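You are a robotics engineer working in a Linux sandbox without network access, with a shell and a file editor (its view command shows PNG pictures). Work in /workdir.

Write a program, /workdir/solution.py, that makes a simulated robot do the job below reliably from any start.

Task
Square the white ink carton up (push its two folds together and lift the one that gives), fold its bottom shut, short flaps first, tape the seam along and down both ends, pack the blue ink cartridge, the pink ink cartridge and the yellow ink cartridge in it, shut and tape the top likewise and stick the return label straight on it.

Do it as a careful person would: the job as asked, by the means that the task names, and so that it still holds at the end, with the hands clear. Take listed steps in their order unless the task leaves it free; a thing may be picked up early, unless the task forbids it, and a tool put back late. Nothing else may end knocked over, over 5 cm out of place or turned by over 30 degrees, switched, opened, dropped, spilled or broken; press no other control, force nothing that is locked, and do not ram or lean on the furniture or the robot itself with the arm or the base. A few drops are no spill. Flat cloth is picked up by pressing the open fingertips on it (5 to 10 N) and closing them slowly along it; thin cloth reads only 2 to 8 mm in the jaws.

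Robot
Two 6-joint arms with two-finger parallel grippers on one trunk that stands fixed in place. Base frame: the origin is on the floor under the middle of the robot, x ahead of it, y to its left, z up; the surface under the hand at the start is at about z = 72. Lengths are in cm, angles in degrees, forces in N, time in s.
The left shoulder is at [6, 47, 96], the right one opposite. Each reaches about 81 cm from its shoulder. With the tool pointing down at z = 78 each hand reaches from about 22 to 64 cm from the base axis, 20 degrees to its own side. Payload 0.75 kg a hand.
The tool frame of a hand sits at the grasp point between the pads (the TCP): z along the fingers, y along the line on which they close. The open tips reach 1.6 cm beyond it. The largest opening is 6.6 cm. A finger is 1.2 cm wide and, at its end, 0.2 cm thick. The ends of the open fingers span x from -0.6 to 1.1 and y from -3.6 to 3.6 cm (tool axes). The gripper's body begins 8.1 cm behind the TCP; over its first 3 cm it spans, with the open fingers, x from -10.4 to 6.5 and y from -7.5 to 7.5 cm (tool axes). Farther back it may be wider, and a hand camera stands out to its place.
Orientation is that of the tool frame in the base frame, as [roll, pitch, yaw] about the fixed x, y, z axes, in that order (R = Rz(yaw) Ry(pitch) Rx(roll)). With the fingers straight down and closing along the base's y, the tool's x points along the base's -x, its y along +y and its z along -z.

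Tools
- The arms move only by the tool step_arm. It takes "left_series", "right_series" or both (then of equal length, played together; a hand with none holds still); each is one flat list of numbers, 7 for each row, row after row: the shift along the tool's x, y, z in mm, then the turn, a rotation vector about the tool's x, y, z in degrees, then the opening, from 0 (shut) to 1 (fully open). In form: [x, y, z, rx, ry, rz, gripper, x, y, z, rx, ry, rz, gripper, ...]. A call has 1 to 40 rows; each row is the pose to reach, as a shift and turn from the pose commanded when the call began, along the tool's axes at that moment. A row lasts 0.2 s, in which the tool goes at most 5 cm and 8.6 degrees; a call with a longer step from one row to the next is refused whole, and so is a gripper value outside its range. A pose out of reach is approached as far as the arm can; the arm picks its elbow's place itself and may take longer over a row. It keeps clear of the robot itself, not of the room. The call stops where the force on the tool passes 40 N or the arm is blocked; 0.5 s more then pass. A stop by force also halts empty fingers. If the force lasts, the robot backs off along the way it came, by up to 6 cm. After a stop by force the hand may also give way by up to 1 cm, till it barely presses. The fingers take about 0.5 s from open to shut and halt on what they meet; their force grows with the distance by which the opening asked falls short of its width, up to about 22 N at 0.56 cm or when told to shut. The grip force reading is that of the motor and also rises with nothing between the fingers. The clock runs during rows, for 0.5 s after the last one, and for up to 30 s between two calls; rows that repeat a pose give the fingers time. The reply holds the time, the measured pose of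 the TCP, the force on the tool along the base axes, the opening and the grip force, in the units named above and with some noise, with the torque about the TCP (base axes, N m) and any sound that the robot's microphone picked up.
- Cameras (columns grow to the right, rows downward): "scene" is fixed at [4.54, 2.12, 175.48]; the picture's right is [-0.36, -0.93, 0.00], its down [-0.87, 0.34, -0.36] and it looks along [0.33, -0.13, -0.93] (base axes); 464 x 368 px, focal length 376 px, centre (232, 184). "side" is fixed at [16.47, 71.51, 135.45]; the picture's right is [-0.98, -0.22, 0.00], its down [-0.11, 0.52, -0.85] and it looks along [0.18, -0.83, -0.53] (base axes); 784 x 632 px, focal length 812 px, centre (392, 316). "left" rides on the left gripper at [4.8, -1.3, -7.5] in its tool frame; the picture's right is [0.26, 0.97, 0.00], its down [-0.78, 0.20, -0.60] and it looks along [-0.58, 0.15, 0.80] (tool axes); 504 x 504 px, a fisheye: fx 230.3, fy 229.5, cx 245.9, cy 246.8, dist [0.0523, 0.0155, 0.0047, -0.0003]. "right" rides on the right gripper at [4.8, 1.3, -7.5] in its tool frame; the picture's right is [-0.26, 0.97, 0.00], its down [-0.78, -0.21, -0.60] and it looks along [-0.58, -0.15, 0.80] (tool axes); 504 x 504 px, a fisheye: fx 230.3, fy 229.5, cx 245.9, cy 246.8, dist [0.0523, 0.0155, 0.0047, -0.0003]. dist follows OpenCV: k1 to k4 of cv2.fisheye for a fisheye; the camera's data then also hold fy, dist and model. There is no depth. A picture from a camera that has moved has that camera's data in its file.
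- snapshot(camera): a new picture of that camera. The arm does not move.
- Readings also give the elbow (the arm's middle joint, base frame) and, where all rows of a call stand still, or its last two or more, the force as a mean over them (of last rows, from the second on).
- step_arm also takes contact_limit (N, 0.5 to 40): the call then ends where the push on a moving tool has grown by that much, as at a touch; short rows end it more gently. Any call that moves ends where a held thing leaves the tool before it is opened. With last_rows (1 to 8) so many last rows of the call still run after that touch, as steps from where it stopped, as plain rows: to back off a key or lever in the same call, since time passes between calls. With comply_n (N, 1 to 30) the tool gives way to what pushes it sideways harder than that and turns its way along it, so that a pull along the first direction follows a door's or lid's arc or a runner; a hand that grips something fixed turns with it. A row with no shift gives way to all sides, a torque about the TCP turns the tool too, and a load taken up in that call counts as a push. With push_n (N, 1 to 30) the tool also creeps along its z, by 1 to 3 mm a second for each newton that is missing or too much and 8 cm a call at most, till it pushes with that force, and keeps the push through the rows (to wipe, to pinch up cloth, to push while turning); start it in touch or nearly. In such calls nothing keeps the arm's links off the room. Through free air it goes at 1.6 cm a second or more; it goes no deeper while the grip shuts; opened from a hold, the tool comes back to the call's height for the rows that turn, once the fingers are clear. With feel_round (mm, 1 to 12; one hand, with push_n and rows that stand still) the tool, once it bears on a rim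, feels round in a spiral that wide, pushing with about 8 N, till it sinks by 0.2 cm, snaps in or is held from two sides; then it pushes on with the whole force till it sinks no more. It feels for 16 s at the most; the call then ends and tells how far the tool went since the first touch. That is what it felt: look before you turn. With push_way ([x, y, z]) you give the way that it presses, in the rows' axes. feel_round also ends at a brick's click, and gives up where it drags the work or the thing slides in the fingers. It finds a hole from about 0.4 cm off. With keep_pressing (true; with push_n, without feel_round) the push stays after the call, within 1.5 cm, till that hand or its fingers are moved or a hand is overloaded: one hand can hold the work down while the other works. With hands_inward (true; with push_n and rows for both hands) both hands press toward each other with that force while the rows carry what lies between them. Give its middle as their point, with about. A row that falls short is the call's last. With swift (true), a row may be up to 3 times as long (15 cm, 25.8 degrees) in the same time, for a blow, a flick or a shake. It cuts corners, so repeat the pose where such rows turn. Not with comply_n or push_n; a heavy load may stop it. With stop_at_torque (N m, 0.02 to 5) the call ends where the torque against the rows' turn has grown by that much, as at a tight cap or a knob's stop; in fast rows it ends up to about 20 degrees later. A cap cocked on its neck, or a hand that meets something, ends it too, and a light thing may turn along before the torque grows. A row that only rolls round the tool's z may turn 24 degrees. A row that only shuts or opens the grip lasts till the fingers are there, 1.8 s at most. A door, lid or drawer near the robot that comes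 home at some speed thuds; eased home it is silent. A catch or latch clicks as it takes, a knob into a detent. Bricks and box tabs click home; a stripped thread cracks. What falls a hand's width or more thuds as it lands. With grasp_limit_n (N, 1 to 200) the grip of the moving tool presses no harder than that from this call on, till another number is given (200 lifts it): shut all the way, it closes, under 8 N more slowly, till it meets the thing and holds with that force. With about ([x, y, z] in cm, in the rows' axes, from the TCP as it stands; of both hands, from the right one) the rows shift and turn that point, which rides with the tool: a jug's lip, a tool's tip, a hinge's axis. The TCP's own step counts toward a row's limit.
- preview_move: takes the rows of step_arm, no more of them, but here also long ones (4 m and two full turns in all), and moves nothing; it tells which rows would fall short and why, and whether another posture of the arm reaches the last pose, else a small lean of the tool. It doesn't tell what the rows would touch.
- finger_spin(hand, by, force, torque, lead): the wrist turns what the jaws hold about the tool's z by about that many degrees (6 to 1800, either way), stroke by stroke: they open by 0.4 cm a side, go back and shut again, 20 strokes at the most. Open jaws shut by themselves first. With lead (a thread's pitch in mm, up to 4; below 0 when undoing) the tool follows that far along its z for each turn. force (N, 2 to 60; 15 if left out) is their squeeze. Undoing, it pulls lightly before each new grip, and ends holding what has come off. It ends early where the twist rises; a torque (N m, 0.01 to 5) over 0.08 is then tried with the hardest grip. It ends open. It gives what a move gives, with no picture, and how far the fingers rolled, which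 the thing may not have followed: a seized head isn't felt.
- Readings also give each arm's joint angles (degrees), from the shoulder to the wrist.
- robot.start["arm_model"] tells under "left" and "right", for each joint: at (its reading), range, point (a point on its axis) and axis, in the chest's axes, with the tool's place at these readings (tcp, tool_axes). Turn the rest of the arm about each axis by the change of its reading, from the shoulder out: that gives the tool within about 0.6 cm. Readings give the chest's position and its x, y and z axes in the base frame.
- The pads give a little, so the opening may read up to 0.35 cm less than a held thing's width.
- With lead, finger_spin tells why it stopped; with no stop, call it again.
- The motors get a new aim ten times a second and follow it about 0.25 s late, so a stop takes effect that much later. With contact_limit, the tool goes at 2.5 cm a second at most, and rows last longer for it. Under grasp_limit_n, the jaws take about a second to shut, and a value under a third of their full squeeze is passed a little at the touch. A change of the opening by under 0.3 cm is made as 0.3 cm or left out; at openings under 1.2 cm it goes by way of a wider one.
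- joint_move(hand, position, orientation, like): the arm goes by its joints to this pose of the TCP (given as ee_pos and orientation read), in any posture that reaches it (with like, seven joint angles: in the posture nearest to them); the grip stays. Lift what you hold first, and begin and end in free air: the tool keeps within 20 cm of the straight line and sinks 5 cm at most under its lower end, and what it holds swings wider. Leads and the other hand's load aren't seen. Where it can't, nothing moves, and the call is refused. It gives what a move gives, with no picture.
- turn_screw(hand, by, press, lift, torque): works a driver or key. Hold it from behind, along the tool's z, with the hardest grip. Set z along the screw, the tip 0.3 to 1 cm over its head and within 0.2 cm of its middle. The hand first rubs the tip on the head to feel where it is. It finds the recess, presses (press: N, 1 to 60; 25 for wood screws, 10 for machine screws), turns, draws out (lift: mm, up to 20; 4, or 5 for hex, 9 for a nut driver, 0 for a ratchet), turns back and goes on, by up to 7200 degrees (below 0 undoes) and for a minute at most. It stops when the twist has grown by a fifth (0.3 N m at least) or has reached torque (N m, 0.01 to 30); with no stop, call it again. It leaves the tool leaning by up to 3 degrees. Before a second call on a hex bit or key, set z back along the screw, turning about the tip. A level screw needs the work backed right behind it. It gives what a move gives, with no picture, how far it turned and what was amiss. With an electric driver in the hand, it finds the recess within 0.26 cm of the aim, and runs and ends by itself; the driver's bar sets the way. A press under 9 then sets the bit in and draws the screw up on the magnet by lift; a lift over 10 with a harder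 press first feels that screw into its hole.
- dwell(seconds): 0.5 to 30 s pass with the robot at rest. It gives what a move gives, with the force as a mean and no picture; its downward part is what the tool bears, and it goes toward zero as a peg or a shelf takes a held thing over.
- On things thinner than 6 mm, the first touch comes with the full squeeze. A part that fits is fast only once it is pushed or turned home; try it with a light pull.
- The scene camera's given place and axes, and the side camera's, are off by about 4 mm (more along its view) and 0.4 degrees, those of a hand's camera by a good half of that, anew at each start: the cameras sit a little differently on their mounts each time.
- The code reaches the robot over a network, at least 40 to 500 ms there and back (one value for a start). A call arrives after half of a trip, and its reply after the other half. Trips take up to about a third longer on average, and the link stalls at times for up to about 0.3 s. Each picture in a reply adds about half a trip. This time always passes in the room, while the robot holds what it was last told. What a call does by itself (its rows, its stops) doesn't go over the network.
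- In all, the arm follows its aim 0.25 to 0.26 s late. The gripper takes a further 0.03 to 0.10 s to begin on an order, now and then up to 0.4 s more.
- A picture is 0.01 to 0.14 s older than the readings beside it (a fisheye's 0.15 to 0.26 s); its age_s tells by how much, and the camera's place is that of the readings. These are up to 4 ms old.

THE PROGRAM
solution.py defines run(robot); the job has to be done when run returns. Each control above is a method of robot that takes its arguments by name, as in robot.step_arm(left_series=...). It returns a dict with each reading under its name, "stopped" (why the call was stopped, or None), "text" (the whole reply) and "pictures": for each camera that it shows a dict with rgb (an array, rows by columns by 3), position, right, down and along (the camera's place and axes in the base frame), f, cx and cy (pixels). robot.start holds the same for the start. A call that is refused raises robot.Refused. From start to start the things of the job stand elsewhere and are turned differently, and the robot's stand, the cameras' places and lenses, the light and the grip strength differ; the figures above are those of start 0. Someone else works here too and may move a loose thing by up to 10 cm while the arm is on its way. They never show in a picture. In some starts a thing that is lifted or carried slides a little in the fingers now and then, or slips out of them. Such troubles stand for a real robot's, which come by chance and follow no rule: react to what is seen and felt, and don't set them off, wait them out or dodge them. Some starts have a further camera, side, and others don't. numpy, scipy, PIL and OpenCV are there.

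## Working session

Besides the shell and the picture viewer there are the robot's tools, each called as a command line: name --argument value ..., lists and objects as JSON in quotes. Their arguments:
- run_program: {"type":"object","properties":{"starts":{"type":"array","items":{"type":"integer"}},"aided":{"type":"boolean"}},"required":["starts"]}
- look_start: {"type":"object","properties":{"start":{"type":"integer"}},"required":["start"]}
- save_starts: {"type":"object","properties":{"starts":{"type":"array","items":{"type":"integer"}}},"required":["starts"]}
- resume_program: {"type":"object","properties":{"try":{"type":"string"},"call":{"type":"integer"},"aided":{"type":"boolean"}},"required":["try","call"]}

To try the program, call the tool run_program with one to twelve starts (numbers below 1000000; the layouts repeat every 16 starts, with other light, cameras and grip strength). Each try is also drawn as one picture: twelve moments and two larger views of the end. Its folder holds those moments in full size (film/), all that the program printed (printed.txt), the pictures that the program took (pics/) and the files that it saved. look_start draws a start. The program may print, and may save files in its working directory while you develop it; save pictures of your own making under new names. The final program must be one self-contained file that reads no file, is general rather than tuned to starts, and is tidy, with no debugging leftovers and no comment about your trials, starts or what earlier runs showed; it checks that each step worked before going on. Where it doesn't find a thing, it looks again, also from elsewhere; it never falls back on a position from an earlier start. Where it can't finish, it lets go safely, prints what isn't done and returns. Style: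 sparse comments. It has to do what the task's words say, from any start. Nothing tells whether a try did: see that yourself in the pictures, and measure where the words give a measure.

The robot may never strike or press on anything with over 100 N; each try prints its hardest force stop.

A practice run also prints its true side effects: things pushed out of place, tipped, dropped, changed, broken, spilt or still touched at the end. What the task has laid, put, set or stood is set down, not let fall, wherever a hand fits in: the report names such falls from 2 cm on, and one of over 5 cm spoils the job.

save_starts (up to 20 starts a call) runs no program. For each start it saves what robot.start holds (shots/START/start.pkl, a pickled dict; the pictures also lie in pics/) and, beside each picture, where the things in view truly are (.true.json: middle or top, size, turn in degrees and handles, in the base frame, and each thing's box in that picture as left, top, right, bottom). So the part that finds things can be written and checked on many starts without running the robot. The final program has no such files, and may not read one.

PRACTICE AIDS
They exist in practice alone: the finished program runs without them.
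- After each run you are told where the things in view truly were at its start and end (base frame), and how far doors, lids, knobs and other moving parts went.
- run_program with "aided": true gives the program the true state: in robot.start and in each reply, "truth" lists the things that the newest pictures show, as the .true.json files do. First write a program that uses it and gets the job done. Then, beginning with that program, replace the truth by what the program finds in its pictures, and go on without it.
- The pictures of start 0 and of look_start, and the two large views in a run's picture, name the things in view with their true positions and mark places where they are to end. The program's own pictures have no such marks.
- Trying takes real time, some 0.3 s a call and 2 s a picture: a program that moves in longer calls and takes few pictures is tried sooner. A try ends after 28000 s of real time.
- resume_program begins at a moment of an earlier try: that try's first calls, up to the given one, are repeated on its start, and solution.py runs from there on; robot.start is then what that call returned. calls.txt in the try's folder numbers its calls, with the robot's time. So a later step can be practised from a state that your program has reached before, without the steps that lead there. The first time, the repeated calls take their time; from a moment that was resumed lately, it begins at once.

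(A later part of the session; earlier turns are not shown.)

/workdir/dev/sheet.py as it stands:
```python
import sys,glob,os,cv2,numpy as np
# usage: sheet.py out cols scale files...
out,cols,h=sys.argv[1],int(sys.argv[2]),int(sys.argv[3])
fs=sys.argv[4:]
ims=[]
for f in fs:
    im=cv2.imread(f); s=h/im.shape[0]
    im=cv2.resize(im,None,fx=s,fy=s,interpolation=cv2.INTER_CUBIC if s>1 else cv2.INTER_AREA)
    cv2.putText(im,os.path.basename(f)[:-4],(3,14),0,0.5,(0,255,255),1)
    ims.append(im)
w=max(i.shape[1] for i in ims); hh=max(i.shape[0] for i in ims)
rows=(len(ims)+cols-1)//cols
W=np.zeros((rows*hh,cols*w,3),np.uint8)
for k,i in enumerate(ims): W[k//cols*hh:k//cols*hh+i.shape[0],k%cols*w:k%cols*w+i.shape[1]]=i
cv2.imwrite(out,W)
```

```bash
cd /workdir; grep -n "def stand" -A34 dev/job_mid.py; grep -n "def stand" -A30 dev/job_old.py; cat runs/073_start0/out.txt | cut -c1-220
```

```text
88:def stand(rig, flat):
89-    """Lifts the half open carton by its upper flap and stands it on end."""
90-    pinch = flat.rise() * [0, 0.5, 1] + [2.3 - LENGTH, 0, -0.15]
91-    start = apply(flat.frame, pinch)
92-
93-    def stages(slant, dip, roll, turn):
94-        tool = lambda p, pitch, frame=flat.frame: tip_pose(p, frame[:3, :3] @ rot(Y, pitch) @ toward(slant, 90, roll))
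95-        height = lambda pitch: (2 * LENGTH - 2.3) * sin(pitch) + pinch[2] * (cos(pitch) - 1)
96-        end = placed(SPOT[0], -5, TABLE + 2 * LENGTH - 2.3, turn)
97-        hang = apply(end, [5.5, 0, 2.5])
98-        return {'right': [tool(start + 9 * Z - 4.5 * flat.frame[:3, 0], dip), tool(start + Z - 4.5 * flat.frame[:3, 0], dip),
99-                          tool(start, dip), tool(start + [0.5, 0, 0.6 * height(dip)], dip),
100-                          tool(start + [0.8, 0, height(dip) + 1.2], dip), tool([start[0] + 1, start[1], hang[2] - 2], dip + 10),
101-                          tool((start + hang) / 2 * [1, 1, 0] + (hang[2] + 1.5) * Z, 60, blend(flat.frame, end, 0.5)),
102-                          tool(hang, 90, end), tool(hang - 3.1 * Z, 90, end), tool(hang + 4 * Z, 90, end)]}
103-
104-    option, _ = choose(rig, itertools.product(range(-10, 51, 10), (20, 26, 32, 38), (90, -90), range(-20, 31, 10)), stages, rig.room('carton'), 0.9,
105-                       dislike=lambda slant, dip, roll, turn: abs(slant) / 100 + dip / 50 + abs(20 - turn) / 50)
106-    path = stages(*option)['right']
107-    rig.swing(right=path, grip={'right': 0.9})
108-    rig.learn('right')
109-    rig.go(right=path[1:3], speed=1, hold=1)
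110-    trace(rig, 'astride', 'side scene')
111-    rig.go(right=path[3], speed=0.6, grip={'right': 0.3}, ease=True, hold=0)
112-    rig.go(right=path[4], speed=0.6, grip={'right': 0}, ease=True)
113-    trace(rig, 'pinched', 'side scene')
114-    rig.go(right=path[5:8], speed=1.5, turn=4)
115-    rig.learn('right')
116-    trace(rig, 'hang', 'side scene')
117-    rig.go(right=path[8], speed=0.5)
118-    trace(rig, 'down')
119-    rig.jaws(right=0.5)
120-    rig.go(right=path[9], hold=0)
121-    return Carton(SPOT[0], -5, 90 + option[3], 'down', 45)
122-
#### 0 find the things
{'left': 757, 'right': 742} 0.013747363510423839 [-0.02 -0.85  0.33 -0.42  0.08 -0.1 ] 
 [[-0.34  0.13 -0.13  0.6  -0.57  1.91  0.13  0.03 -0.35 -0.23 -0.18 -0.04]
 [ 0.15  0.13  0.07 -0.87 -0.   -3.03  0.08  0.47 -0.11  0.13 -0.43  0.02]]
survey q0.87 leafle 64.2,-7.6,-0.2 | off -30.8,-7.6,-0.2 
survey q0.95 carton 37.9,-0.1,0.2,1.8 | off -7.1,-0.1,0.2 
survey q1.00 label 45.4,25.5,-0.5 err 0.1,-0.0,-0.5 | off -4.6,-4.5,-0.5 
survey q0.73 gun 55.2,-52.8,358.1 err 0.1,-0.0,0.1 | off -4.8,-12.8,358.1 
survey q0.96 blue c 24.3,-34.2,2.8 err 0.0,-0.2,-0.2 | off -20.7,-9.2,2.8 
survey q0.79 pink c 45.4,-34.7,55.5 err 0.1,-0.1,-1.5 | off 0.4,-9.7,55.5 
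survey q0.90 yellow 35.1,-34.0,19.5 err 0.1,-0.3,-1.5 | off -9.9,-9.0,19.5 
ck after 0 28 t 54 real 78
#### 1 square the carton up
find q0.95 carton 37.8,-0.1,0.2,1.3 | off -0.0,-0.0,0.1 
  choose squeeze [ 0 90] 5.0 | r strain 0.2 yellow cartridge@2 -0.5
  choose squeeze [ 0 46 90] 35.4 | l strain 0.7 platform@1 -2.3 chest@1 -6.1
  choose draw [ 0 14  0] 0.5
  choose draw [40  5  0] 0.3
confirm q0.94 carton 37.8,-0.1,0.2,1.3 err 0.0,-0.1,0.2,-0.7 | off 0.0,0.0,0.0 scene
035drawn l 47.1,12.2,73.1 lag 0.4,0.8,-0.3 F -5,-0,6 | r 47.4,-17.8,73.2 lag 0.1,0.3,-0.1 F -5,-4,7 |  C=[48.0, 4.7, 72.2]/-90/0 LW=2
ck round 38 t 83 real 114
find q0.95 carton 48.3,4.7,0.0,1.2 | off -0.2,-0.3,0.0 
  choose squeeze [ 0 90] 0.2
  choose squeeze [ 0 47 90] 0.8
confirm q0.90 carton 48.4,4.7,-0.4,0.0 err 0.2,-0.1,-0.4,-2.0 | off 0.1,-0.0,-0.5 scene
045pinned l 36.5,4.2,72.5 lag 0.3,-0.0,-0.1 F -1,2,14 | r 45.6,-19.6,75.4 lag -0.1,0.0,-0.0 F 0,0,0 |  LW=2
050touch l 36.5,4.2,72.5 lag 0.3,-0.0,-0.1 F -2,1,12 | r 45.4,-18.1,73.3 lag 0.1,-0.1,0.0 F -4,-4,1 |  LW=2
052a24 l 36.6,4.3,72.5 lag 0.2,-0.1,-0.1 F -3,-1,11 | r 45.5,-17.1,78.7 lag -0.0,0.3,0.5 F -0,-4,-2 |  C=[48.7, 4.8, 72.2]/-91/1 fb=1 LW=22
055a95 l 36.7,4.3,72.5 lag 0.1,-0.1,-0.1 F -1,0,11 | r 45.6,-2.4,86.8 lag -0.2,0.2,0.2 F -4,-5,-1 |  C=[48.7, 4.9, 72.2]/-90/0 LW=96
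ck round 59 t 133 real 188
find q0.89 carton 48.8,4.9,-0.2,44.3 | off 0.6,0.2,-0.3 
  choose stand [ 50  20 -90  10] 1.8
confirm q0.87 carton 48.8,4.9,-0.6,43.3 err 0.0,-0.1,-0.0,0.0 | off -0.1,-0.0,-0.4 scene
064astride l 30.0,52.1,107.6 lag -0.1,-0.1,0.4 F 0,-0,1 | r 39.8,-0.8,82.2 lag -0.1,0.4,0.5 F -1,-1,-0 |  C=[49.3, 4.8, 72.2]/-88/0 LW=43
068pinched l 29.9,52.1,107.6 lag -0.1,-0.1,0.4 F 1,-0,-1 | r 40.7,-0.7,90.1 lag -0.1,0.3,0.5 F -1,-1,-1 |  C=[47.0, 4.4, 76.0]/-86/18 bb=-3 LW=47
071hang l 29.9,52.1,107.6 lag -0.1,-0.1,0.4 F 0,0,1 | r 47.4,-4.2,96.0 lag -0.0,0.0,-0.0 F 7,5,4 |  C=[39.9, 3.1, 85.1]/-79/83 bb=-6 bt=-1 ft=2 LW=25
074down l 29.9,52.1,107.6 lag -0.1,-0.1,0.4 F 0,-1,0 | r 47.5,-3.7,95.2 lag -0.1,-0.3,-2.2 F 6,6,15 |  C=[41.2, 3.8, 84.7]/-79/89 bb=1 bt=-5 ft=2 LW=17
ck round 77 t 174 real 247
find q0.79 carton 48.0,-2.4,93.0,35.2,-2,0,0,-0 err -2.7,-6.7,1.0,-54.8,nan,nan,nan,nan | off 6.0,2.6,-7.0 
  choose overbend [ 65 -10] 2.0
  !! 80 ["left hand out of reach, approached as far as the arm can: row 12 (row 12: the arm can't take that pose from this posture; short by 0.8 cm and 2.0 degrees)"]
confirm q0.79 carton 48.0,-2.4,93.0,35.2,-2,0,0,-0 err 0.4,-0.2,1.0,1.0,-1,-1,-1,nan | off 0.0,0.0,0.0 scene
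083skew35 l 40.6,14.3,81.6 lag 3.0,-1.7,3.3 F -2,2,1 | r 52.5,-17.5,85.1 lag -0.1,0.0,-0.2 F -4,-1,-0 |  C=[41.5, 3.1, 84.7]/-90/90 bb=1 ft=1 lt=-1 LW=53 rb=1
085skew60 l 41.5,12.9,81.5 lag 2.8,-1.6,3.4 F 1,1,-1 | r 52.1,-16.2,85.1 lag -0.3,0.2,-0.2 F -3,-3,1 |  C=[41.6, 2.1, 84.6]/-98/90 bb=1 lt=-1 LW=72 rb=1
087skew86 l 42.4,10.9,81.8 lag 2.8,-1.5,3.1 F -3,4,1 | r 51.2,-14.5,85.1 lag -0.2,0.2,-0.2 F -4,-3,0 |  C=[41.6, 0.7, 84.7]/-106/90 bb=1 lt=-1 LW=93 rb=1
089skew111 l 43.8,8.3,82.0 lag 2.3,-1.0,2.9 F -1,2,-1 | r 50.0,-12.4,85.1 lag -0.1,0.2,-0.2 F -6,-3,-0 |  C=[41.9, -1.0, 84.7]/-114/90 bb=1 lt=-1 LW=116 rb=1
091skew137 l 45.5,5.6,82.1 lag 1.9,-0.4,2.8 F 0,2,-3 | r 49.0,-10.5,85.0 lag -0.2,0.4,-0.1 F -2,-5,0 |  C=[42.5, -2.3, 84.8]/-122/91 lt=-1 LW=135 rb=1
093skew113 l 43.9,7.8,81.9 lag 2.3,-0.7,3.0 F 1,-1,-1 | r 49.8,-11.9,84.5 lag 0.0,-0.1,0.4 F 3,-0,-2 |  C=[41.9, -1.3, 84.7]/-116/90 bb=1 lt=-1 LW=119 rb=1
095skew86 l 42.5,10.5,81.6 lag 2.6,-1.1,3.3 F 3,-2,-1 | r 50.8,-14.2,84.6 lag 0.1,-0.1,0.3 F 5,1,-1 |  C=[41.4, 0.3, 84.6]/-108/90 bb=1 ft=1 lt=-1 LW=97 rb=1
ck round 97 t 223 real 315
find q0.77 carton 49.5,1.6,68.9,119.4,-4,-7,-3,-52 err 0.8,3.7,-3.1,29.4,nan,nan,nan,nan | off 1.5,4.0,-3.7 
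  choose overbend [55 20] 38.4 | l strain 33.2 q [-23.  77.  11. -54. 102.  97.]..[-13.  77.  11. -53. 110. 103.] spare -6.5 leaflet@3 -0.1 | r strain 1.0
  !! limits left [-12.71 -30.    11.23 -53.83  85.     0.  ] [ 12.    77.44 112.     0.   105.97  99.84]
  !! 100 ['left hand out of reach, approached as far as the arm can: row 19 (row 19: joint 2 at its end (1 is at the shoulder); short by 1.0 cm and 2.0 degrees)']
confirm q0.85 carton 49.0,-1.2,71.1,98.4,2,1,2,-52 err 0.1,-0.0,-0.9,1.2,2,1,1,nan | off -0.5,-2.8,2.2 scene
Again: the carton has moved.
  !! limits left [-11.44  68.82  11.23 -36.9   99.23  75.76] [-11.44  71.2   24.07 -35.1  109.07  83.11]
ck round 103 t 242 real 337
  !! limits left [-11.44 -30.    11.23 -36.9   85.     0.  ] [ 12.    70.13 112.     0.   109.07  75.76]
find q0.85 carton 49.0,-1.2,71.1,98.3,2,1,2,-52 err 0.3,0.9,-0.9,8.3,nan,nan,nan,nan | off 0.0,-0.0,-0.0 
  choose overbend [55 20] 48.9 | l strain 43.9 q [-24.  77.  11. -54. 105.  99.]..[-18.  78.  11. -53. 109. 102.] spare -10.0 leaflet@2 -0.1 | r strain 0.7
  !! limits left [-17.52 -30.    11.23 -53.23  85.     0.  ] [ 12.    77.5  112.     0.   108.83 102.14]
confirm q0.84 carton 49.0,-1.2,71.1,98.3,2,1,2,-52 err 0.1,-0.0,-0.9,1.1,2,1,1,nan | off 0.0,0.0,0.0 scene
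  !! limits left [-22.17  70.33  11.23 -53.98 104.33  99.22] [-17.64  77.47  25.67 -50.8  108.28 109.81]
108skew98 l 49.1,11.9,82.8 lag 1.8,-1.2,1.9 F -2,1,-2 | r 39.6,-10.2,84.8 lag 0.1,0.1,0.1 F -4,-3,0 |  C=[41.4, 0.3, 84.6]/-108/90 ft=1 lt=-1 LW=97 rb=1
  !! limits left [-22.6   77.47  11.23 -53.98 105.11  99.22] [-22.17  77.47  11.23 -53.89 105.62  99.6 ]
110skew91 l 49.0,11.8,82.8 lag 1.5,-1.3,1.9 F 0,-0,-1 | r 40.2,-10.0,84.7 lag 0.0,0.2,0.2 F -1,-3,2 |  C=[41.6, 0.7, 84.6]/-107/90 ft=1 lt=-1 LW=90 rb=1
  !! limits left [-23.05  77.46  11.23 -53.89 105.62  99.6 ] [-22.6   77.47  11.23 -53.79 106.2  100.04]
112skew85 l 48.6,11.8,83.1 lag 1.4,-1.5,1.6 F 6,-1,-1 | r 40.8,-9.9,84.6 lag -0.1,0.3,0.3 F -2,-2,0 |  C=[42.7, 1.0, 84.6]/-100/90 ft=1 lt=-1 LW=76 rb=1
  !! limits left [-23.52  77.46  11.23 -53.79 106.2  100.04] [-23.05  77.46  11.23 -53.66 106.87 100.56]
114skew79 l 47.9,11.5,82.7 lag 1.6,-1.4,2.0 F 4,-1,-1 | r 41.3,-9.5,84.7 lag 0.0,0.2,0.2 F -2,-2,-0 |  C=[43.7, 0.1, 84.6]/-92/90 ft=1 lt=-1 LW=70 rb=1
  !! limits left [-24.02  77.46  11.23 -53.66 106.87 100.56] [-23.52  77.46  11.23 -53.5  107.66 101.17]
116skew72 l 47.5,11.3,83.1 lag 1.5,-1.3,1.6 F 1,0,-1 | r 41.9,-9.2,84.4 lag 0.0,0.1,0.5 F 0,-1,-2 |  C=[43.5, 0.1, 84.6]/-87/90 ft=1 lt=-1 LW=65 rb=1
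  !! limits left [-24.02  77.46  11.23 -53.71 106.62 100.37] [-23.35  77.46  11.23 -53.5  107.66 101.17]
118skew81 l 48.0,11.3,83.1 lag 1.7,-1.1,1.6 F 9,-3,-0 | r 41.1,-9.3,84.6 lag -0.0,-0.1,0.3 F 2,1,0 |  C=[43.3, 0.3, 84.6]/-87/90 ft=1 lt=-1 LW=64 rb=1
  !! limits left [-23.35  77.46  11.23 -53.92 105.44  99.47] [-22.46  77.47  11.23 -53.71 106.62 100.37]
120skew94 l 48.8,11.7,83.0 lag 1.9,-1.1,1.7 F 10,-4,-2 | r 40.0,-9.8,84.5 lag 0.1,-0.1,0.4 F 1,2,-1 |  C=[43.3, 0.3, 84.6]/-87/90 ft=1 lt=-1 LW=64 rb=1
  !! limits left [-22.46  77.47  11.23 -53.92 105.44  99.47] [-18.57  77.5   11.23 -53.29 108.55 101.91]
ck round 122 t 277 real 383
  !! limits left [-18.57 -30.    11.23 -53.29  85.     0.  ] [ 12.    77.5  112.     0.   108.55 101.91]
find q0.81 carton 50.7,-2.1,90.0,72.5,4,3,-3,-52 err -0.3,-2.8,-3.0,-17.5,nan,nan,nan,nan | off 1.7,-0.9,16.1 
  choose overbend [ 55 -20] 20.4 | l strain 1.4 q [-41.  23. 102.  19. -39. -58.]..[-24.  32. 120.  85. -10. -17.] spare 18.2 | r strain 18.1 q [  10.   59.   11.   53.   81. -106.]..[  22.   77.   48.   56.  109. -102.]
  !! 125 ["left hand out of reach, approached as far as the arm can: row 16 (row 16: the arm can't take that pose from this posture; short by 1.9 cm and 3.0 degrees)"]
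confirm q0.79 carton 50.7,-2.1,90.0,72.5,4,3,-2,-52 err 0.3,0.6,-3.0,8.4,5,nan,-3,-53 | off 0.0,0.0,0.0 scene
128skew72 l 44.9,15.9,79.8 lag 0.1,-5.7,5.1 F -2,2,1 | r 56.8,-14.4,84.8 lag -0.4,0.0,0.1 F -4,-1,0 |  C=[43.2, 0.4, 84.6]/-87/90 bb=1 lt=-1 LW=69 rb=1
130skew92 l 46.7,14.4,80.2 lag -0.6,-5.4,4.7 F -3,2,1 | r 55.6,-13.2,84.9 lag -0.3,0.1,-0.0 F 3,0,0 |  C=[42.7, 0.8, 84.6]/-89/90 bb=1 lt=-1 LW=73 rb=1
132skew112 l 48.6,13.0,80.4 lag -1.2,-5.3,4.5 F -3,4,1 | r 54.5,-12.1,84.7 lag -0.5,0.3,0.2 F -5,-3,-0 |  C=[42.3, -0.2, 84.7]/-95/90 bb=1 lb=2 lt=-1 LW=89 rb=1
134skew132 l 50.5,11.6,80.8 lag -1.6,-5.0,4.1 F -2,3,-0 | r 53.0,-11.0,84.9 lag -0.4,0.3,0.0 F 5,-0,1 |  C=[42.1, -2.0, 84.7]/-105/90 bb=1 lb=2 lt=-1 LW=109 rb=1
  !! limits right [  20.97   66.43   11.23   53.2    92.65 -103.6 ] [ 22.31  77.34  33.11  54.07 109.28 -98.82]
  !! 136 ['right hand out of reach, approached as far as the arm can: row 5 (row 5: joint 2 at its end (1 is at the shoulder); short by 0.3 cm and 3.0 degrees)']
136skew152 l 50.8,10.5,81.6 lag -0.8,-3.7,3.3 F -2,3,-0 | r 50.6,-11.6,84.7 lag -0.5,0.1,0.2 F -10,-5,1 |  C=[40.2, -3.0, 84.7]/-116/90 bb=1 lb=1 lt=-1 LW=116 rb=1
  !! limits right [  20.03   63.1    11.23   52.6    87.86 -105.2 ] [  22.15   77.33   39.82   54.53  108.36 -101.54]
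  !! 138 ["left hand out of reach, approached as far as the arm can: row 1 (row 1: the arm can't take that pose from this posture; short by 0.5 cm and 2.0 degrees)"]
138skew121 l 50.4,9.4,82.0 lag -0.7,-2.5,2.9 F 1,-1,-1 | r 50.5,-11.6,84.0 lag 0.0,0.1,0.9 F 10,4,-2 |  C=[39.9, -4.0, 85.0]/-115/91 bb=1 lb=1 lt=-1 LW=120 rb=1
  !! limits right [  17.04   59.58   22.06   52.6    81.63 -105.76] [  21.74   71.96   46.87   55.87  103.28 -104.27]
  !! 140 ["left hand out of reach, approached as far as the arm can: row 1 (row 1: the arm can't take that pose from this posture; short by 1.5 cm and 6.0 degrees)"]
140skew86 l 50.3,9.1,82.1 lag -1.1,-2.0,2.8 F 4,-2,-2 | r 51.1,-11.9,83.9 lag 0.1,0.2,1.0 F 14,5,-2 |  C=[40.0, -4.1, 85.0]/-115/91 bb=1 lb=1 lt=-1 LW=120 rb=1
  !! 142 ["left hand out of reach, approached as far as the arm can: row 1 (row 1: the arm can't take that pose from this posture; short by 2.1 cm and 6.0 degrees)"]
ck round 142 t 319 real 439
FAILED it does not work out
```

```bash
cd /workdir; cat runs/073_start9/out.txt | cut -c1-220; ls runs/073_start0 runs/073_start9
```

```text
#### 0 find the things
{'left': 811, 'right': 687} 0.01504059576560573 [-0.37  1.01  0.59  0.54  0.38 -0.03] 
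 [[ 0.92 -0.56  0.51 -2.1   1.01 -1.1  -0.14 -0.04  0.21 -0.03 -0.03 -0.  ]
 [-1.19 -0.67  0.38  3.3   1.31 -1.15  0.09  0.01 -0.02 -0.33 -0.2  -0.05]]
survey q0.90 leafle 70.9,-4.6,-2.1 | off -24.1,-4.6,-2.1 
survey q0.96 carton 45.4,0.6,-19.9,6.2 | off 0.4,0.6,-19.9 
survey q1.01 label 58.6,26.9,34.2 err -0.5,0.3,2.2 | off 8.6,-3.1,34.2 
survey q0.64 gun 76.2,-50.9,-3.2 | off 16.2,-10.9,-3.2 
survey q0.87 blue c 36.0,-32.7,18.1 err -0.4,-0.4,0.1 | off -9.0,-7.7,18.1 
survey q0.83 pink c 63.0,-29.2,154.3 err -0.5,-0.0,1.3 | off 18.0,-4.2,154.3 
survey q0.86 yellow 43.5,-31.7,0.1 err -0.7,-0.1,-1.9 | off -1.5,-6.7,0.1 
ck after 0 28 t 52 real 76
#### 1 square the carton up
find q0.96 carton 45.4,0.7,-19.9,6.5 | off -0.0,0.0,-0.0 
  choose squeeze [ 20 -90] 2.3
  choose squeeze [-10  46  90] 1.1
  choose draw [340  14   0] 0.5
  choose draw [20 14  0] 0.3
confirm q0.94 carton 45.4,0.7,-19.9,6.4 err -0.7,0.2,-0.1,4.4 | off -0.0,0.0,-0.1 scene
035drawn l 47.8,13.7,73.2 lag 0.1,0.3,-0.4 F 1,-3,7 | r 46.4,-16.6,73.4 lag -0.1,0.2,-0.3 F -5,-5,12 |  C=[49.1, 5.6, 72.3]/-93/1 LW=2
ck round 38 t 81 real 112
find q0.95 carton 48.5,5.8,-3.0,5.5 | off -0.0,-0.2,0.0 
  choose squeeze [ 0 90] 0.4
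  choose squeeze [ 0 47 90] 0.7
confirm q0.95 carton 48.5,5.8,-3.1,5.3 err -0.6,0.1,-0.3,3.3 | off 0.0,-0.0,-0.1 scene
  !! 44 ["left hand out of reach, approached as far as the arm can: row 4 (row 4: the arm would meet the robot's body; short by 0.4 cm and 0.0 degrees)"]
  !! 45 ["left hand out of reach, approached as far as the arm can: row 3 (row 3: the arm would meet the robot's body; short by 0.9 cm and 1.0 degrees)"]
045pinned l 34.9,6.2,72.6 lag 0.1,-0.2,0.1 F -2,3,3 | r 44.5,-18.2,75.3 lag -0.0,0.0,-0.0 F 1,1,0 |  C=[49.1, 5.7, 72.2]/-93/0 LW=2
050touch l 34.9,6.2,72.5 lag 0.1,-0.2,0.2 F 0,2,2 | r 44.3,-16.8,73.5 lag 0.1,-0.1,-0.1 F -2,-2,1 |  C=[49.2, 5.8, 72.2]/-93/0 LW=2
052a24 l 34.9,6.2,72.5 lag 0.1,-0.2,0.2 F -1,0,2 | r 44.3,-15.5,78.8 lag 0.2,-0.1,0.4 F 1,1,-1 |  C=[49.3, 6.2, 72.2]/-94/0 LW=2
055a95 l 34.9,6.3,72.3 lag 0.1,-0.3,0.3 F -0,2,1 | r 45.2,-0.9,86.9 lag 0.1,-0.0,0.1 F -0,0,-0 |  C=[49.3, 6.2, 72.2]/-94/0 LW=2
ck round 59 t 127 real 163
find q0.95 carton 48.6,6.3,-3.7,5.9 | off 0.1,0.5,-0.7 
  choose squeeze [ 0 90] 0.3
  choose squeeze [ 0 47 90] 0.6
confirm q0.95 carton 48.6,6.3,-3.8,5.4 err -0.7,0.1,-0.3,3.4 | off 0.0,0.0,-0.1 scene
066pinned l 36.9,6.5,72.4 lag 0.2,0.1,0.1 F -4,4,15 | r 44.2,-17.8,75.4 lag -0.0,0.0,0.0 F 1,0,0 |  C=[49.4, 6.1, 72.2]/-94/0 LW=2
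071touch l 36.9,6.5,72.4 lag 0.2,0.1,0.1 F -3,3,11 | r 44.3,-16.4,73.5 lag 0.0,0.0,-0.1 F -3,-4,0 |  C=[49.4, 6.2, 72.2]/-94/0 LW=2
073a24 l 37.0,6.5,72.4 lag 0.1,0.1,0.0 F -2,2,10 | r 44.5,-15.5,78.3 lag -0.1,0.5,0.8 F 3,-3,-2 |  C=[49.5, 6.3, 72.2]/-93/0 LW=20
076a95 l 37.1,6.5,72.4 lag 0.1,0.0,0.0 F -2,2,10 | r 45.4,-0.5,86.7 lag -0.1,0.2,0.3 F -2,-5,-1 |  C=[49.5, 6.5, 72.2]/-93/0 LW=96
ck round 80 t 177 real 236
find q0.96 carton 49.0,6.7,-2.2,42.6 | off 0.5,0.4,1.5 
  choose stand [ 50  20 -90  10] 2.1
confirm q0.96 carton 49.1,6.7,-2.1,42.2 err -0.4,0.2,0.8,-1.1 | off 0.1,0.0,0.1 scene
085astride l 30.5,52.4,107.7 lag -0.6,-0.3,0.3 F 1,-1,0 | r 39.9,1.5,82.2 lag -0.1,0.0,0.1 F -1,1,0 |  C=[50.1, 6.4, 72.2]/-91/0 LW=43
089pinched l 30.5,52.4,107.7 lag -0.6,-0.3,0.3 F 1,0,0 | r 40.8,1.4,89.9 lag -0.2,0.1,0.4 F 2,1,-3 |  C=[48.0, 6.0, 75.8]/-89/17 bb=-4 ft=2 LW=46
092hang l 30.5,52.4,107.8 lag -0.6,-0.3,0.3 F 0,0,0 | r 47.3,-3.7,96.5 lag 0.0,-0.0,0.0 F 6,6,6 |  C=[38.5, 1.6, 85.3]/-79/84 bb=-5 bt=-1 ft=2 LW=34
095down l 30.5,52.4,107.8 lag -0.6,-0.3,0.3 F 0,-0,-0 | r 47.6,-3.5,95.4 lag -0.2,-0.5,-2.4 F 7,6,14 |  C=[36.7, -1.1, 84.7]/-79/90 bb=1 LW=44
ck round 98 t 218 real 294
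find q0.91 carton 42.5,-5.2,101.0,44.4,4,4,-2,-3 err -1.7,-5.6,-0.0,-45.6,nan,nan,-2,nan | off 0.5,-0.2,1.0 
  choose overbend [ 65 -10] 1.9
  !! 101 ["left hand out of reach, approached as far as the arm can: row 13 (row 13: the arm can't take that pose from this posture; short by 2.0 cm and 4.0 degrees)"]
confirm q0.91 carton 42.5,-5.2,100.9,44.5,4,4,-3,-3 err -0.4,0.4,-0.1,0.8,4,4,-3,nan | off 0.0,0.0,-0.0 scene
  !! 103 ["left hand out of reach, approached as far as the arm can: row 2 (row 2: the arm can't take that pose from this posture; short by 0.3 cm and 1.0 degrees)"]
103skew44 l 47.6,32.2,91.6 lag -0.3,-0.6,-0.1 F 3,-1,3 | r 47.9,-34.0,95.5 lag -0.1,0.0,-0.1 F 1,-1,2 |  C=[36.6, -1.1, 84.6]/-79/90 bb=1 LW=44
106skew67 l 30.3,8.5,81.2 lag 6.0,-1.6,3.7 F -3,4,1 | r 48.8,-17.3,85.2 lag -0.2,-0.1,-0.3 F -2,-1,0 |  C=[36.4, -1.6, 84.6]/-70/90 bb=1 ft=1 LW=48
108skew90 l 31.9,6.7,81.3 lag 5.6,-1.3,3.6 F -2,4,0 | r 47.7,-16.0,85.0 lag -0.2,0.1,-0.1 F -4,-2,0 |  C=[38.6, -3.0, 84.6]/-69/90 bb=1 ft=1 LW=60
  !! limits left [ -51.44   25.55  120.74 -173.58   33.39  170.01] [ -48.33   27.54  125.16 -161.25   36.69  176.28]
110skew113 l 33.8,4.4,81.5 lag 5.0,-0.6,3.4 F -1,2,-0 | r 46.2,-14.1,85.1 lag -0.1,-0.1,-0.2 F -5,-1,0 |  C=[43.2, -3.7, 84.6]/-54/90 bb=1 LW=60
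  !! limits left [ -56.09   27.54  115.3  -197.73   31.2   176.28] [ -51.44   30.01  120.74 -173.58   33.39  191.03]
112skew137 l 35.8,1.3,82.1 lag 4.4,0.8,2.8 F -0,-1,-0 | r 44.9,-12.6,85.0 lag -0.2,0.1,-0.1 F -5,-2,-0 |  C=[46.7, -5.0, 84.7]/-45/90 bb=1 LW=56
  !! limits left [ -56.09   27.5   115.3  -197.73   31.2   176.14] [ -51.39   30.01  120.82 -173.33   33.44  191.03]
114skew113 l 33.9,4.2,81.2 lag 4.9,-0.4,3.7 F 2,-2,-0 | r 46.1,-14.1,84.4 lag 0.0,-0.1,0.5 F 2,1,-2 |  C=[46.7, -5.0, 84.6]/-45/90 bb=1 LW=56
  !! limits left [ -51.39   25.2   120.82 -173.33   33.44  169.22] [ -47.79   27.5   125.96 -159.44   37.33  176.14]
116skew86 l 31.7,6.9,81.0 lag 5.5,-1.1,3.9 F 2,-2,-2 | r 47.7,-16.0,84.5 lag 0.0,-0.2,0.4 F 6,1,-2 |  C=[46.7, -5.0, 84.6]/-45/90 bb=1 LW=56
ck round 118 t 264 real 352
find q0.88 carton 53.8,-3.3,134.7,57.0,3,4,1,-3 err 1.7,-3.7,-0.3,-33.0,nan,nan,nan,nan | off 11.3,1.9,50.4 
  choose overbend [ 55 -20] 94.6 | l strain 0.6 | r strain 89.7 q [  16.   78.   11.   38.  117. -131.]..[  26.   78.   11.   50.  135. -110.] spare -22.7 leaflet@0 -0.1
  !! limits right [ -12.    -30.     11.23    0.     85.   -112.27] [ 16.38  77.7  112.    49.3  120.07   0.  ]
  !! 121 ['right hand out of reach, approached as far as the arm can: row 26 (row 26: joint 2 at its end (1 is at the shoulder); short by 1.7 cm and 5.0 degrees)']
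confirm q0.86 carton 53.7,-3.2,134.5,57.0,3,6,1,-3 err -0.6,0.3,-0.5,0.6,3,5,1,-3 | off -0.1,0.1,-0.1 scene
  !! limits right [  15.11   67.63   11.23   45.5   116.31 -109.7 ] [  19.84   77.65   20.48   50.48  119.21 -104.55]
  !! 123 ['right hand out of reach, approached as far as the arm can: row 8 (row 8: joint 2 at its end (1 is at the shoulder); short by 0.7 cm and 1.0 degrees)']
123skew56 l 35.7,3.8,82.7 lag 3.2,-0.7,3.8 F -2,5,2 | r 49.8,-18.0,84.6 lag 0.3,0.7,1.1 F -16,-5,2 |  C=[46.7, -5.0, 84.6]/-45/90 bb=1 LW=56
  !! limits right [  18.38   76.     11.23   49.3   117.75 -111.24] [  20.89   77.64   11.23   49.79  119.11 -107.65]
125skew80 l 39.0,2.4,81.6 lag 3.3,0.2,3.3 F -0,2,0 | r 47.7,-16.7,83.4 lag 0.3,0.9,1.1 F -13,-4,1 |  C=[46.8, -5.0, 84.6]/-45/90 LW=56
  !! limits right [  20.89   77.63   11.23   48.66  119.11 -113.6 ] [  22.25   77.64   11.23   49.79  121.48 -111.24]
127skew104 l 41.5,1.5,82.0 lag 3.0,0.8,2.9 F -1,4,2 | r 46.7,-16.4,83.9 lag 0.1,0.8,0.6 F -2,-2,2 |  C=[48.4, -5.6, 84.6]/-45/90 bb=1 LW=57
  !! limits right [  22.25   77.62   11.23   46.23  121.48 -118.2 ] [  23.99   77.63   11.23   48.66  125.67 -113.6 ]
  !! 129 ['right hand out of reach, approached as far as the arm can: row 1 (row 1: joint 2 at its end (1 is at the shoulder); short by 0.5 cm and 3.0 degrees)']
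129skew128 l 42.4,1.2,82.3 lag 2.8,1.1,2.6 F -7,10,6 | r 46.7,-16.6,83.6 lag -0.5,1.0,1.0 F -6,-6,3 |  C=[48.5, -5.9, 84.6]/-45/90 bt=1 LW=56
  !! limits right [  22.88   77.63   11.23   38.11  122.77 -131.13] [  26.33   77.65   11.23   47.98  134.64 -114.95]
  !! 131 ['right hand out of reach, approached as far as the arm can: row 7 (row 7: joint 2 at its end (1 is at the shoulder); short by 0.3 cm and 3.0 degrees)']
131skew152 l 46.6,0.8,83.7 lag 1.1,2.5,1.2 F -6,8,8 | r 43.1,-18.3,83.4 lag -0.2,0.1,1.1 F -1,-1,0 |  C=[49.5, -5.8, 84.6]/-52/85 bt=3 fb=-2 LW=52 rb=1
  !! limits right [  23.41   77.62   11.23   38.33  124.08 -130.8 ] [  26.28   77.65   11.23   47.22  134.45 -116.38]
133skew121 l 43.8,0.8,82.6 lag 2.1,1.4,2.3 F 1,-3,-0 | r 45.8,-16.4,81.7 lag -0.1,0.7,2.8 F 14,7,-3 |  C=[49.6, -5.6, 84.6]/-47/90 bt=1 fb=-1 ft=2 LW=49 rb=1
  !! limits right [  21.16   77.62   11.23   47.22  119.55 -116.38] [  23.41   77.64   11.23   49.59  124.08 -111.67]
135skew86 l 39.7,2.0,81.4 lag 3.1,0.5,3.5 F 2,-3,-3 | r 47.8,-16.6,81.6 lag -0.0,1.0,2.9 F 13,4,-4 |  C=[49.5, -5.7, 84.6]/-47/90 bt=1 fb=-1 ft=2 LW=49 rb=1
  !! limits right [  18.33   77.64   11.23   48.53  119.55 -113.86] [  21.16   77.68   11.23   49.59  121.66 -111.67]
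ck round 137 t 303 real 403
  !! limits right [ -12.    -30.     11.23    0.     85.   -113.86] [ 18.33  77.68 112.    48.53 121.66   0.  ]
find q0.85 carton 56.9,-5.3,133.7,48.0,3,4,1,-5 err 1.8,-4.9,0.7,-42.0,nan,nan,nan,nan | off 3.1,-2.0,10.8 
  choose overbend [ 55 -20] 96.2 | l strain 1.2 q [ -56.   23.   78. -108.  -38.   24.]..[-53.  44. 119. -33. -13.  82.] spare 9.9 | r strain 90.7 q [  13.   78.   11.   39.  116. -130.]..[  23.   78.   11.   51.  134. -
  !! limits right [ -12.    -30.     11.23    0.     85.   -110.84] [ 12.8   77.7  112.    49.97 118.6    0.  ]
  !! 140 ["left hand out of reach, approached as far as the arm can: row 17 (row 17: the arm can't take that pose from this posture; short by 2.2 cm and 2.0 degrees)"]
confirm q0.85 carton 57.0,-5.1,133.8,49.6,3,4,1,-5 err -0.2,0.4,0.8,0.9,3,4,0,-4 | off 0.0,0.2,0.1 scene
  !! limits right [   6.11   47.63   11.23   39.4   102.31 -108.29] [ 16.31  77.66  49.08  51.07 115.91 -81.33]
  !! 142 ["left hand out of reach, approached as far as the arm can: row 2 (row 2: the arm can't take that pose from this posture; short by 0.7 cm and 1.0 degrees)"]
142skew47 l 45.5,14.2,91.1 lag 0.5,0.3,-0.0 F -3,3,0 | r 54.0,-28.0,91.6 lag 0.7,0.2,0.4 F -10,-2,1 |  C=[49.5, -5.7, 84.6]/-47/90 fb=-1 ft=2 LW=49 rb=1
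  !! limits right [   6.81   52.05   11.23   40.54  104.78 -109.81] [ 17.37  77.65  41.89  50.43 117.59 -81.92]
  !! 144 ["left hand out of reach, approached as far as the arm can: row 1 (row 1: the arm can't take that pose from this posture; short by 0.8 cm and 2.0 degrees)"]
144skew73 l 45.4,13.9,91.1 lag 0.6,0.2,-0.2 F -4,3,0 | r 54.0,-27.7,91.2 lag 1.1,0.4,0.6 F -13,-2,-0 |  C=[49.5, -5.7, 84.6]/-47/90 fb=-1 ft=2 LW=49 rb=1
  !! limits right [   7.19   54.63   11.23   41.22  106.34 -112.06] [ 18.78  77.64  37.55  49.41 119.94 -82.28]
146skew99 l 42.2,3.2,79.7 lag 5.4,-2.2,5.2 F -1,5,1 | r 46.4,-18.9,83.2 lag 2.5,1.3,1.4 F -7,-3,1 |  C=[49.2, -6.8, 84.6]/-43/90 bt=1 fb=-1 ft=2 lb=1 LW=49 rb=1
  !! limits right [  18.78   77.63   11.23   47.16  119.94 -116.49] [  20.62   77.64   11.23   49.41  124.17 -112.06]
148skew125 l 43.9,2.0,79.1 lag 6.1,-1.2,5.8 F -5,6,-0 | r 45.0,-18.8,83.6 lag 2.2,1.2,1.0 F 3,1,2 |  C=[50.2, -9.1, 84.7]/-47/90 bt=1 fb=-1 ft=1 lb=1 LW=62 rb=1
  !! limits right [  20.62   77.63   11.23   39.04  124.17 -129.75] [  23.11   77.65   11.23   47.16  133.84 -116.49]
150skew152 l 43.4,2.2,76.9 lag 8.0,-0.5,8.0 F -2,3,1 | r 42.4,-20.9,83.6 lag 2.1,0.9,0.9 F -4,-2,2 |  C=[49.9, -10.6, 84.6]/-42/90 bt=1 fb=-1 ft=1 lb=2 LW=60 rb=1
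  !! limits right [  20.22   77.63   11.23   39.04  123.11 -129.75] [  23.11   77.65   11.23   47.78  133.84 -115.32]
152skew121 l 43.9,2.0,79.0 lag 5.6,-1.2,5.9 F 3,-4,-2 | r 44.9,-19.0,82.1 lag 2.7,1.4,2.5 F 12,4,-3 |  C=[49.7, -10.0, 84.6]/-42/90 bt=2 fb=-1 ft=1 lb=2 LW=57 rb=1
  !! limits right [  17.97   77.63   11.23   47.78  118.55 -115.32] [  20.22   77.64   11.23   50.03  123.11 -110.71]
154skew86 l 41.0,3.7,79.2 lag 5.4,-2.4,5.7 F 2,-4,-3 | r 46.6,-19.2,81.7 lag 3.1,1.5,2.8 F 10,4,-4 |  C=[49.7, -10.0, 84.6]/-42/90 bt=2 fb=-1 ft=1 lb=2 LW=57 rb=1
  !! limits right [  15.11   77.64   11.23   49.01  118.55 -112.88] [  17.97   77.68   11.23   50.03  120.7  -110.71]
ck round 156 t 344 real 454
FAILED it does not work out
runs/073_start0:
035drawn_scene.pkl
035drawn_scene.png
045pinned_left.pkl
045pinned_left.png
045pinned_scene.pkl
045pinned_scene.png
045pinned_side.pkl
045pinned_side.png
050touch_scene.pkl
050touch_scene.png
052a24_scene.pkl
052a24_scene.png
052a24_side.pkl
052a24_side.png
055a95_scene.pkl
055a95_scene.png
055a95_side.pkl
055a95_side.png
064astride_scene.pkl
064astride_scene.png
064astride_side.pkl
064astride_side.png
068pinched_scene.pkl
068pinched_scene.png
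068pinched_side.pkl
068pinched_side.png
071hang_scene.pkl
071hang_scene.png
071hang_side.pkl
071hang_side.png
074down_scene.pkl
074down_scene.png
083skew35_scene.pkl
083skew35_scene.png
085skew60_scene.pkl
085skew60_scene.png
087skew86_scene.pkl
087skew86_scene.png
089skew111_scene.pkl
089skew111_scene.png
091skew137_scene.pkl
091skew137_scene.png
093skew113_scene.pkl
093skew113_scene.png
095skew86_scene.pkl
095skew86_scene.png
108skew98_scene.pkl
108skew98_scene.png
110skew91_scene.pkl
110skew91_scene.png
112skew85_scene.pkl
112skew85_scene.png
114skew79_scene.pkl
114skew79_scene.png
116skew72_scene.pkl
116skew72_scene.png
118skew81_scene.pkl
118skew81_scene.png
120skew94_scene.pkl
120skew94_scene.png
128skew72_scene.pkl
128skew72_scene.png
130skew92_scene.pkl
130skew92_scene.png
132skew112_scene.pkl
132skew112_scene.png
134skew132_scene.pkl
134skew132_scene.png
136skew152_scene.pkl
136skew152_scene.png
138skew121_scene.pkl
138skew121_scene.png
140skew86_scene.pkl
140skew86_scene.png
calls.txt
ck_103.pkl
ck_122.pkl
ck_142.pkl
ck_28.pkl
ck_38.pkl
ck_59.pkl
ck_77.pkl
ck_97.pkl
film
film.png
out.txt
p002_scene.pkl
p002_scene.png
p004_left.pkl
p004_left.png
p005_right.pkl
p005_right.png
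p007_left.pkl
p007_left.png
p008_right.pkl
p008_right.png
p010_left.pkl
p010_left.png
p011_right.pkl
p011_right.png
p013_left.pkl
p013_left.png
p014_right.pkl
p014_right.png
p016_left.pkl
p016_left.png
p017_right.pkl
p017_right.png
p019_left.pkl
p019_left.png
p020_right.pkl
p020_right.png
p022_left.pkl
p022_left.png
p023_right.pkl
p023_right.png
p025_left.pkl
p025_left.png
p026_right.pkl
p026_right.png
p028_scene.pkl
p028_scene.png
p030_scene.pkl
p030_scene.png
p032_scene.pkl
p032_scene.png
p040_scene.pkl
p040_scene.png
p042_scene.pkl
p042_scene.png
p061_scene.pkl
p061_scene.png
p063_scene.pkl
p063_scene.png
p079_scene.pkl
p079_scene.png
p081_scene.pkl
p081_scene.png
p099_scene.pkl
p099_scene.png
p101_scene.pkl
p101_scene.png
p105_scene.pkl
p105_scene.png
p107_scene.pkl
p107_scene.png
p124_scene.pkl
p124_scene.png
p126_scene.pkl
p126_scene.png
pics
printed.txt
replies.txt
solution.py

runs/073_start9:
035drawn_scene.pkl
035drawn_scene.png
045pinned_left.pkl
045pinned_left.png
045pinned_scene.pkl
045pinned_scene.png
045pinned_side.pkl
045pinned_side.png
050touch_scene.pkl
050touch_scene.png
052a24_scene.pkl
052a24_scene.png
052a24_side.pkl
052a24_side.png
055a95_scene.pkl
055a95_scene.png
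055a95_side.pkl
055a95_side.png
066pinned_left.pkl
066pinned_left.png
066pinned_scene.pkl
066pinned_scene.png
066pinned_side.pkl
066pinned_side.png
071touch_scene.pkl
071touch_scene.png
073a24_scene.pkl
073a24_scene.png
073a24_side.pkl
073a24_side.png
076a95_scene.pkl
076a95_scene.png
076a95_side.pkl
076a95_side.png
085astride_scene.pkl
085astride_scene.png
085astride_side.pkl
085astride_side.png
089pinched_scene.pkl
089pinched_scene.png
089pinched_side.pkl
089pinched_side.png
092hang_scene.pkl
092hang_scene.png
092hang_side.pkl
092hang_side.png
095down_scene.pkl
095down_scene.png
103skew44_scene.pkl
103skew44_scene.png
106skew67_scene.pkl
106skew67_scene.png
108skew90_scene.pkl
108skew90_scene.png
110skew113_scene.pkl
110skew113_scene.png
112skew137_scene.pkl
112skew137_scene.png
114skew113_scene.pkl
114skew113_scene.png
116skew86_scene.pkl
116skew86_scene.png
123skew56_scene.pkl
123skew56_scene.png
125skew80_scene.pkl
125skew80_scene.png
127skew104_scene.pkl
127skew104_scene.png
129skew128_scene.pkl
129skew128_scene.png
131skew152_scene.pkl
131skew152_scene.png
133skew121_scene.pkl
133skew121_scene.png
135skew86_scene.pkl
135skew86_scene.png
142skew47_scene.pkl
142skew47_scene.png
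144skew73_scene.pkl
144skew73_scene.png
146skew99_scene.pkl
146skew99_scene.png
148skew125_scene.pkl
148skew125_scene.png
150skew152_scene.pkl
150skew152_scene.png
152skew121_scene.pkl
152skew121_scene.png
154skew86_scene.pkl
154skew86_scene.png
calls.txt
ck_118.pkl
ck_137.pkl
ck_156.pkl
ck_28.pkl
ck_38.pkl
ck_59.pkl
ck_80.pkl
ck_98.pkl
film
film.png
out.txt
p002_scene.pkl
p002_scene.png
p004_left.pkl
p004_left.png
p005_right.pkl
p005_right.png
p007_left.pkl
p007_left.png
p008_right.pkl
p008_right.png
p010_left.pkl
p010_left.png
p011_right.pkl
p011_right.png
p013_left.pkl
p013_left.png
p014_right.pkl
p014_right.png
p016_left.pkl
p016_left.png
p017_right.pkl
p017_right.png
p019_left.pkl
p019_left.png
p020_right.pkl
p020_right.png
p022_left.pkl
p022_left.png
p023_right.pkl
p023_right.png
p025_left.pkl
p025_left.png
p026_right.pkl
p026_right.png
p028_scene.pkl
p028_scene.png
p030_scene.pkl
p030_scene.png
p032_scene.pkl
p032_scene.png
p040_scene.pkl
p040_scene.png
p042_scene.pkl
p042_scene.png
p061_scene.pkl
p061_scene.png
p063_scene.pkl
p063_scene.png
p082_scene.pkl
p082_scene.png
p084_scene.pkl
p084_scene.png
p100_scene.pkl
p100_scene.png
p102_scene.pkl
p102_scene.png
p120_scene.pkl
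p120_scene.png
p122_scene.pkl
p122_scene.png
p139_scene.pkl
p139_scene.png
p141_scene.pkl
p141_scene.png
pics
printed.txt
replies.txt
solution.py
```

```bash
cd /workdir; python3 dev/sheet.py /tmp/a.png 3 480 runs/073_start0/064astride_side.png runs/073_start0/068pinched_side.png runs/073_start0/071hang_side.png runs/073_start9/085astride_side.png runs/073_start9/089pinched_side.png runs/073_start9/092hang_side.png; grep -l "astride" runs/*/out.txt | head -20; for r in $(grep -l "astride" runs/*/out.txt | tail -8); do echo $r; grep -E "choose stand|astride|pinched|hang |down " $r | head -5 | cut -c1-200; done
```

```text
runs/070_start0/out.txt
runs/073_start0/out.txt
runs/073_start9/out.txt
runs/070_start0/out.txt
047pinched l 37.4,14.4,72.3 lag 0.2,0.1,-0.1 F -2,7,2 | r 42.6,-18.9,73.2 lag 0.1,-0.4,-0.0 F 1,-4,-0 |  C=[42.0, 4.1, 72.2]/-82/0 LW=2
073pinched l 37.8,15.4,72.3 lag 0.1,0.3,-0.1 F -2,7,2 | r 43.0,-17.9,73.2 lag 0.1,-0.3,-0.0 F -1,-8,-1 |  LW=2
099pinched l 38.0,16.4,72.4 lag 0.1,0.1,-0.2 F -0,7,1 | r 43.1,-16.9,73.2 lag 0.3,-0.4,0.0 F 0,-7,-1 |  LW=2
135pinched l 37.8,14.8,72.2 lag 0.5,0.2,-0.1 F -2,6,1 | r 42.3,-18.6,73.1 lag 0.4,-0.4,0.1 F 0,-4,-1 |  LW=2
161pinched l 38.7,16.1,72.5 lag -0.1,0.3,-0.3 F -1,6,1 | r 43.0,-17.3,73.3 lag -0.1,-0.3,-0.1 F 3,-5,-2 |  C=[42.8, 5.7, 72.2]/-83/0 LW=2
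runs/073_start0/out.txt
  choose stand [ 50  20 -90  10] 1.8
064astride l 30.0,52.1,107.6 lag -0.1,-0.1,0.4 F 0,-0,1 | r 39.8,-0.8,82.2 lag -0.1,0.4,0.5 F -1,-1,-0 |  C=[49.3, 4.8, 72.2]/-88/0 LW=43
068pinched l 29.9,52.1,107.6 lag -0.1,-0.1,0.4 F 1,-0,-1 | r 40.7,-0.7,90.1 lag -0.1,0.3,0.5 F -1,-1,-1 |  C=[47.0, 4.4, 76.0]/-86/18 bb=-3 LW=47
071hang l 29.9,52.1,107.6 lag -0.1,-0.1,0.4 F 0,0,1 | r 47.4,-4.2,96.0 lag -0.0,0.0,-0.0 F 7,5,4 |  C=[39.9, 3.1, 85.1]/-79/83 bb=-6 bt=-1 ft=2 LW=25
074down l 29.9,52.1,107.6 lag -0.1,-0.1,0.4 F 0,-1,0 | r 47.5,-3.7,95.2 lag -0.1,-0.3,-2.2 F 6,6,15 |  C=[41.2, 3.8, 84.7]/-79/89 bb=1 bt=-5 ft=2 LW=17
runs/073_start9/out.txt
  choose stand [ 50  20 -90  10] 2.1
085astride l 30.5,52.4,107.7 lag -0.6,-0.3,0.3 F 1,-1,0 | r 39.9,1.5,82.2 lag -0.1,0.0,0.1 F -1,1,0 |  C=[50.1, 6.4, 72.2]/-91/0 LW=43
089pinched l 30.5,52.4,107.7 lag -0.6,-0.3,0.3 F 1,0,0 | r 40.8,1.4,89.9 lag -0.2,0.1,0.4 F 2,1,-3 |  C=[48.0, 6.0, 75.8]/-89/17 bb=-4 ft=2 LW=46
092hang l 30.5,52.4,107.8 lag -0.6,-0.3,0.3 F 0,0,0 | r 47.3,-3.7,96.5 lag 0.0,-0.0,0.0 F 6,6,6 |  C=[38.5, 1.6, 85.3]/-79/84 bb=-5 bt=-1 ft=2 LW=34
095down l 30.5,52.4,107.8 lag -0.6,-0.3,0.3 F 0,-0,-0 | r 47.6,-3.5,95.4 lag -0.2,-0.5,-2.4 F 7,6,14 |  C=[36.7, -1.1, 84.7]/-79/90 bb=1 LW=44
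```

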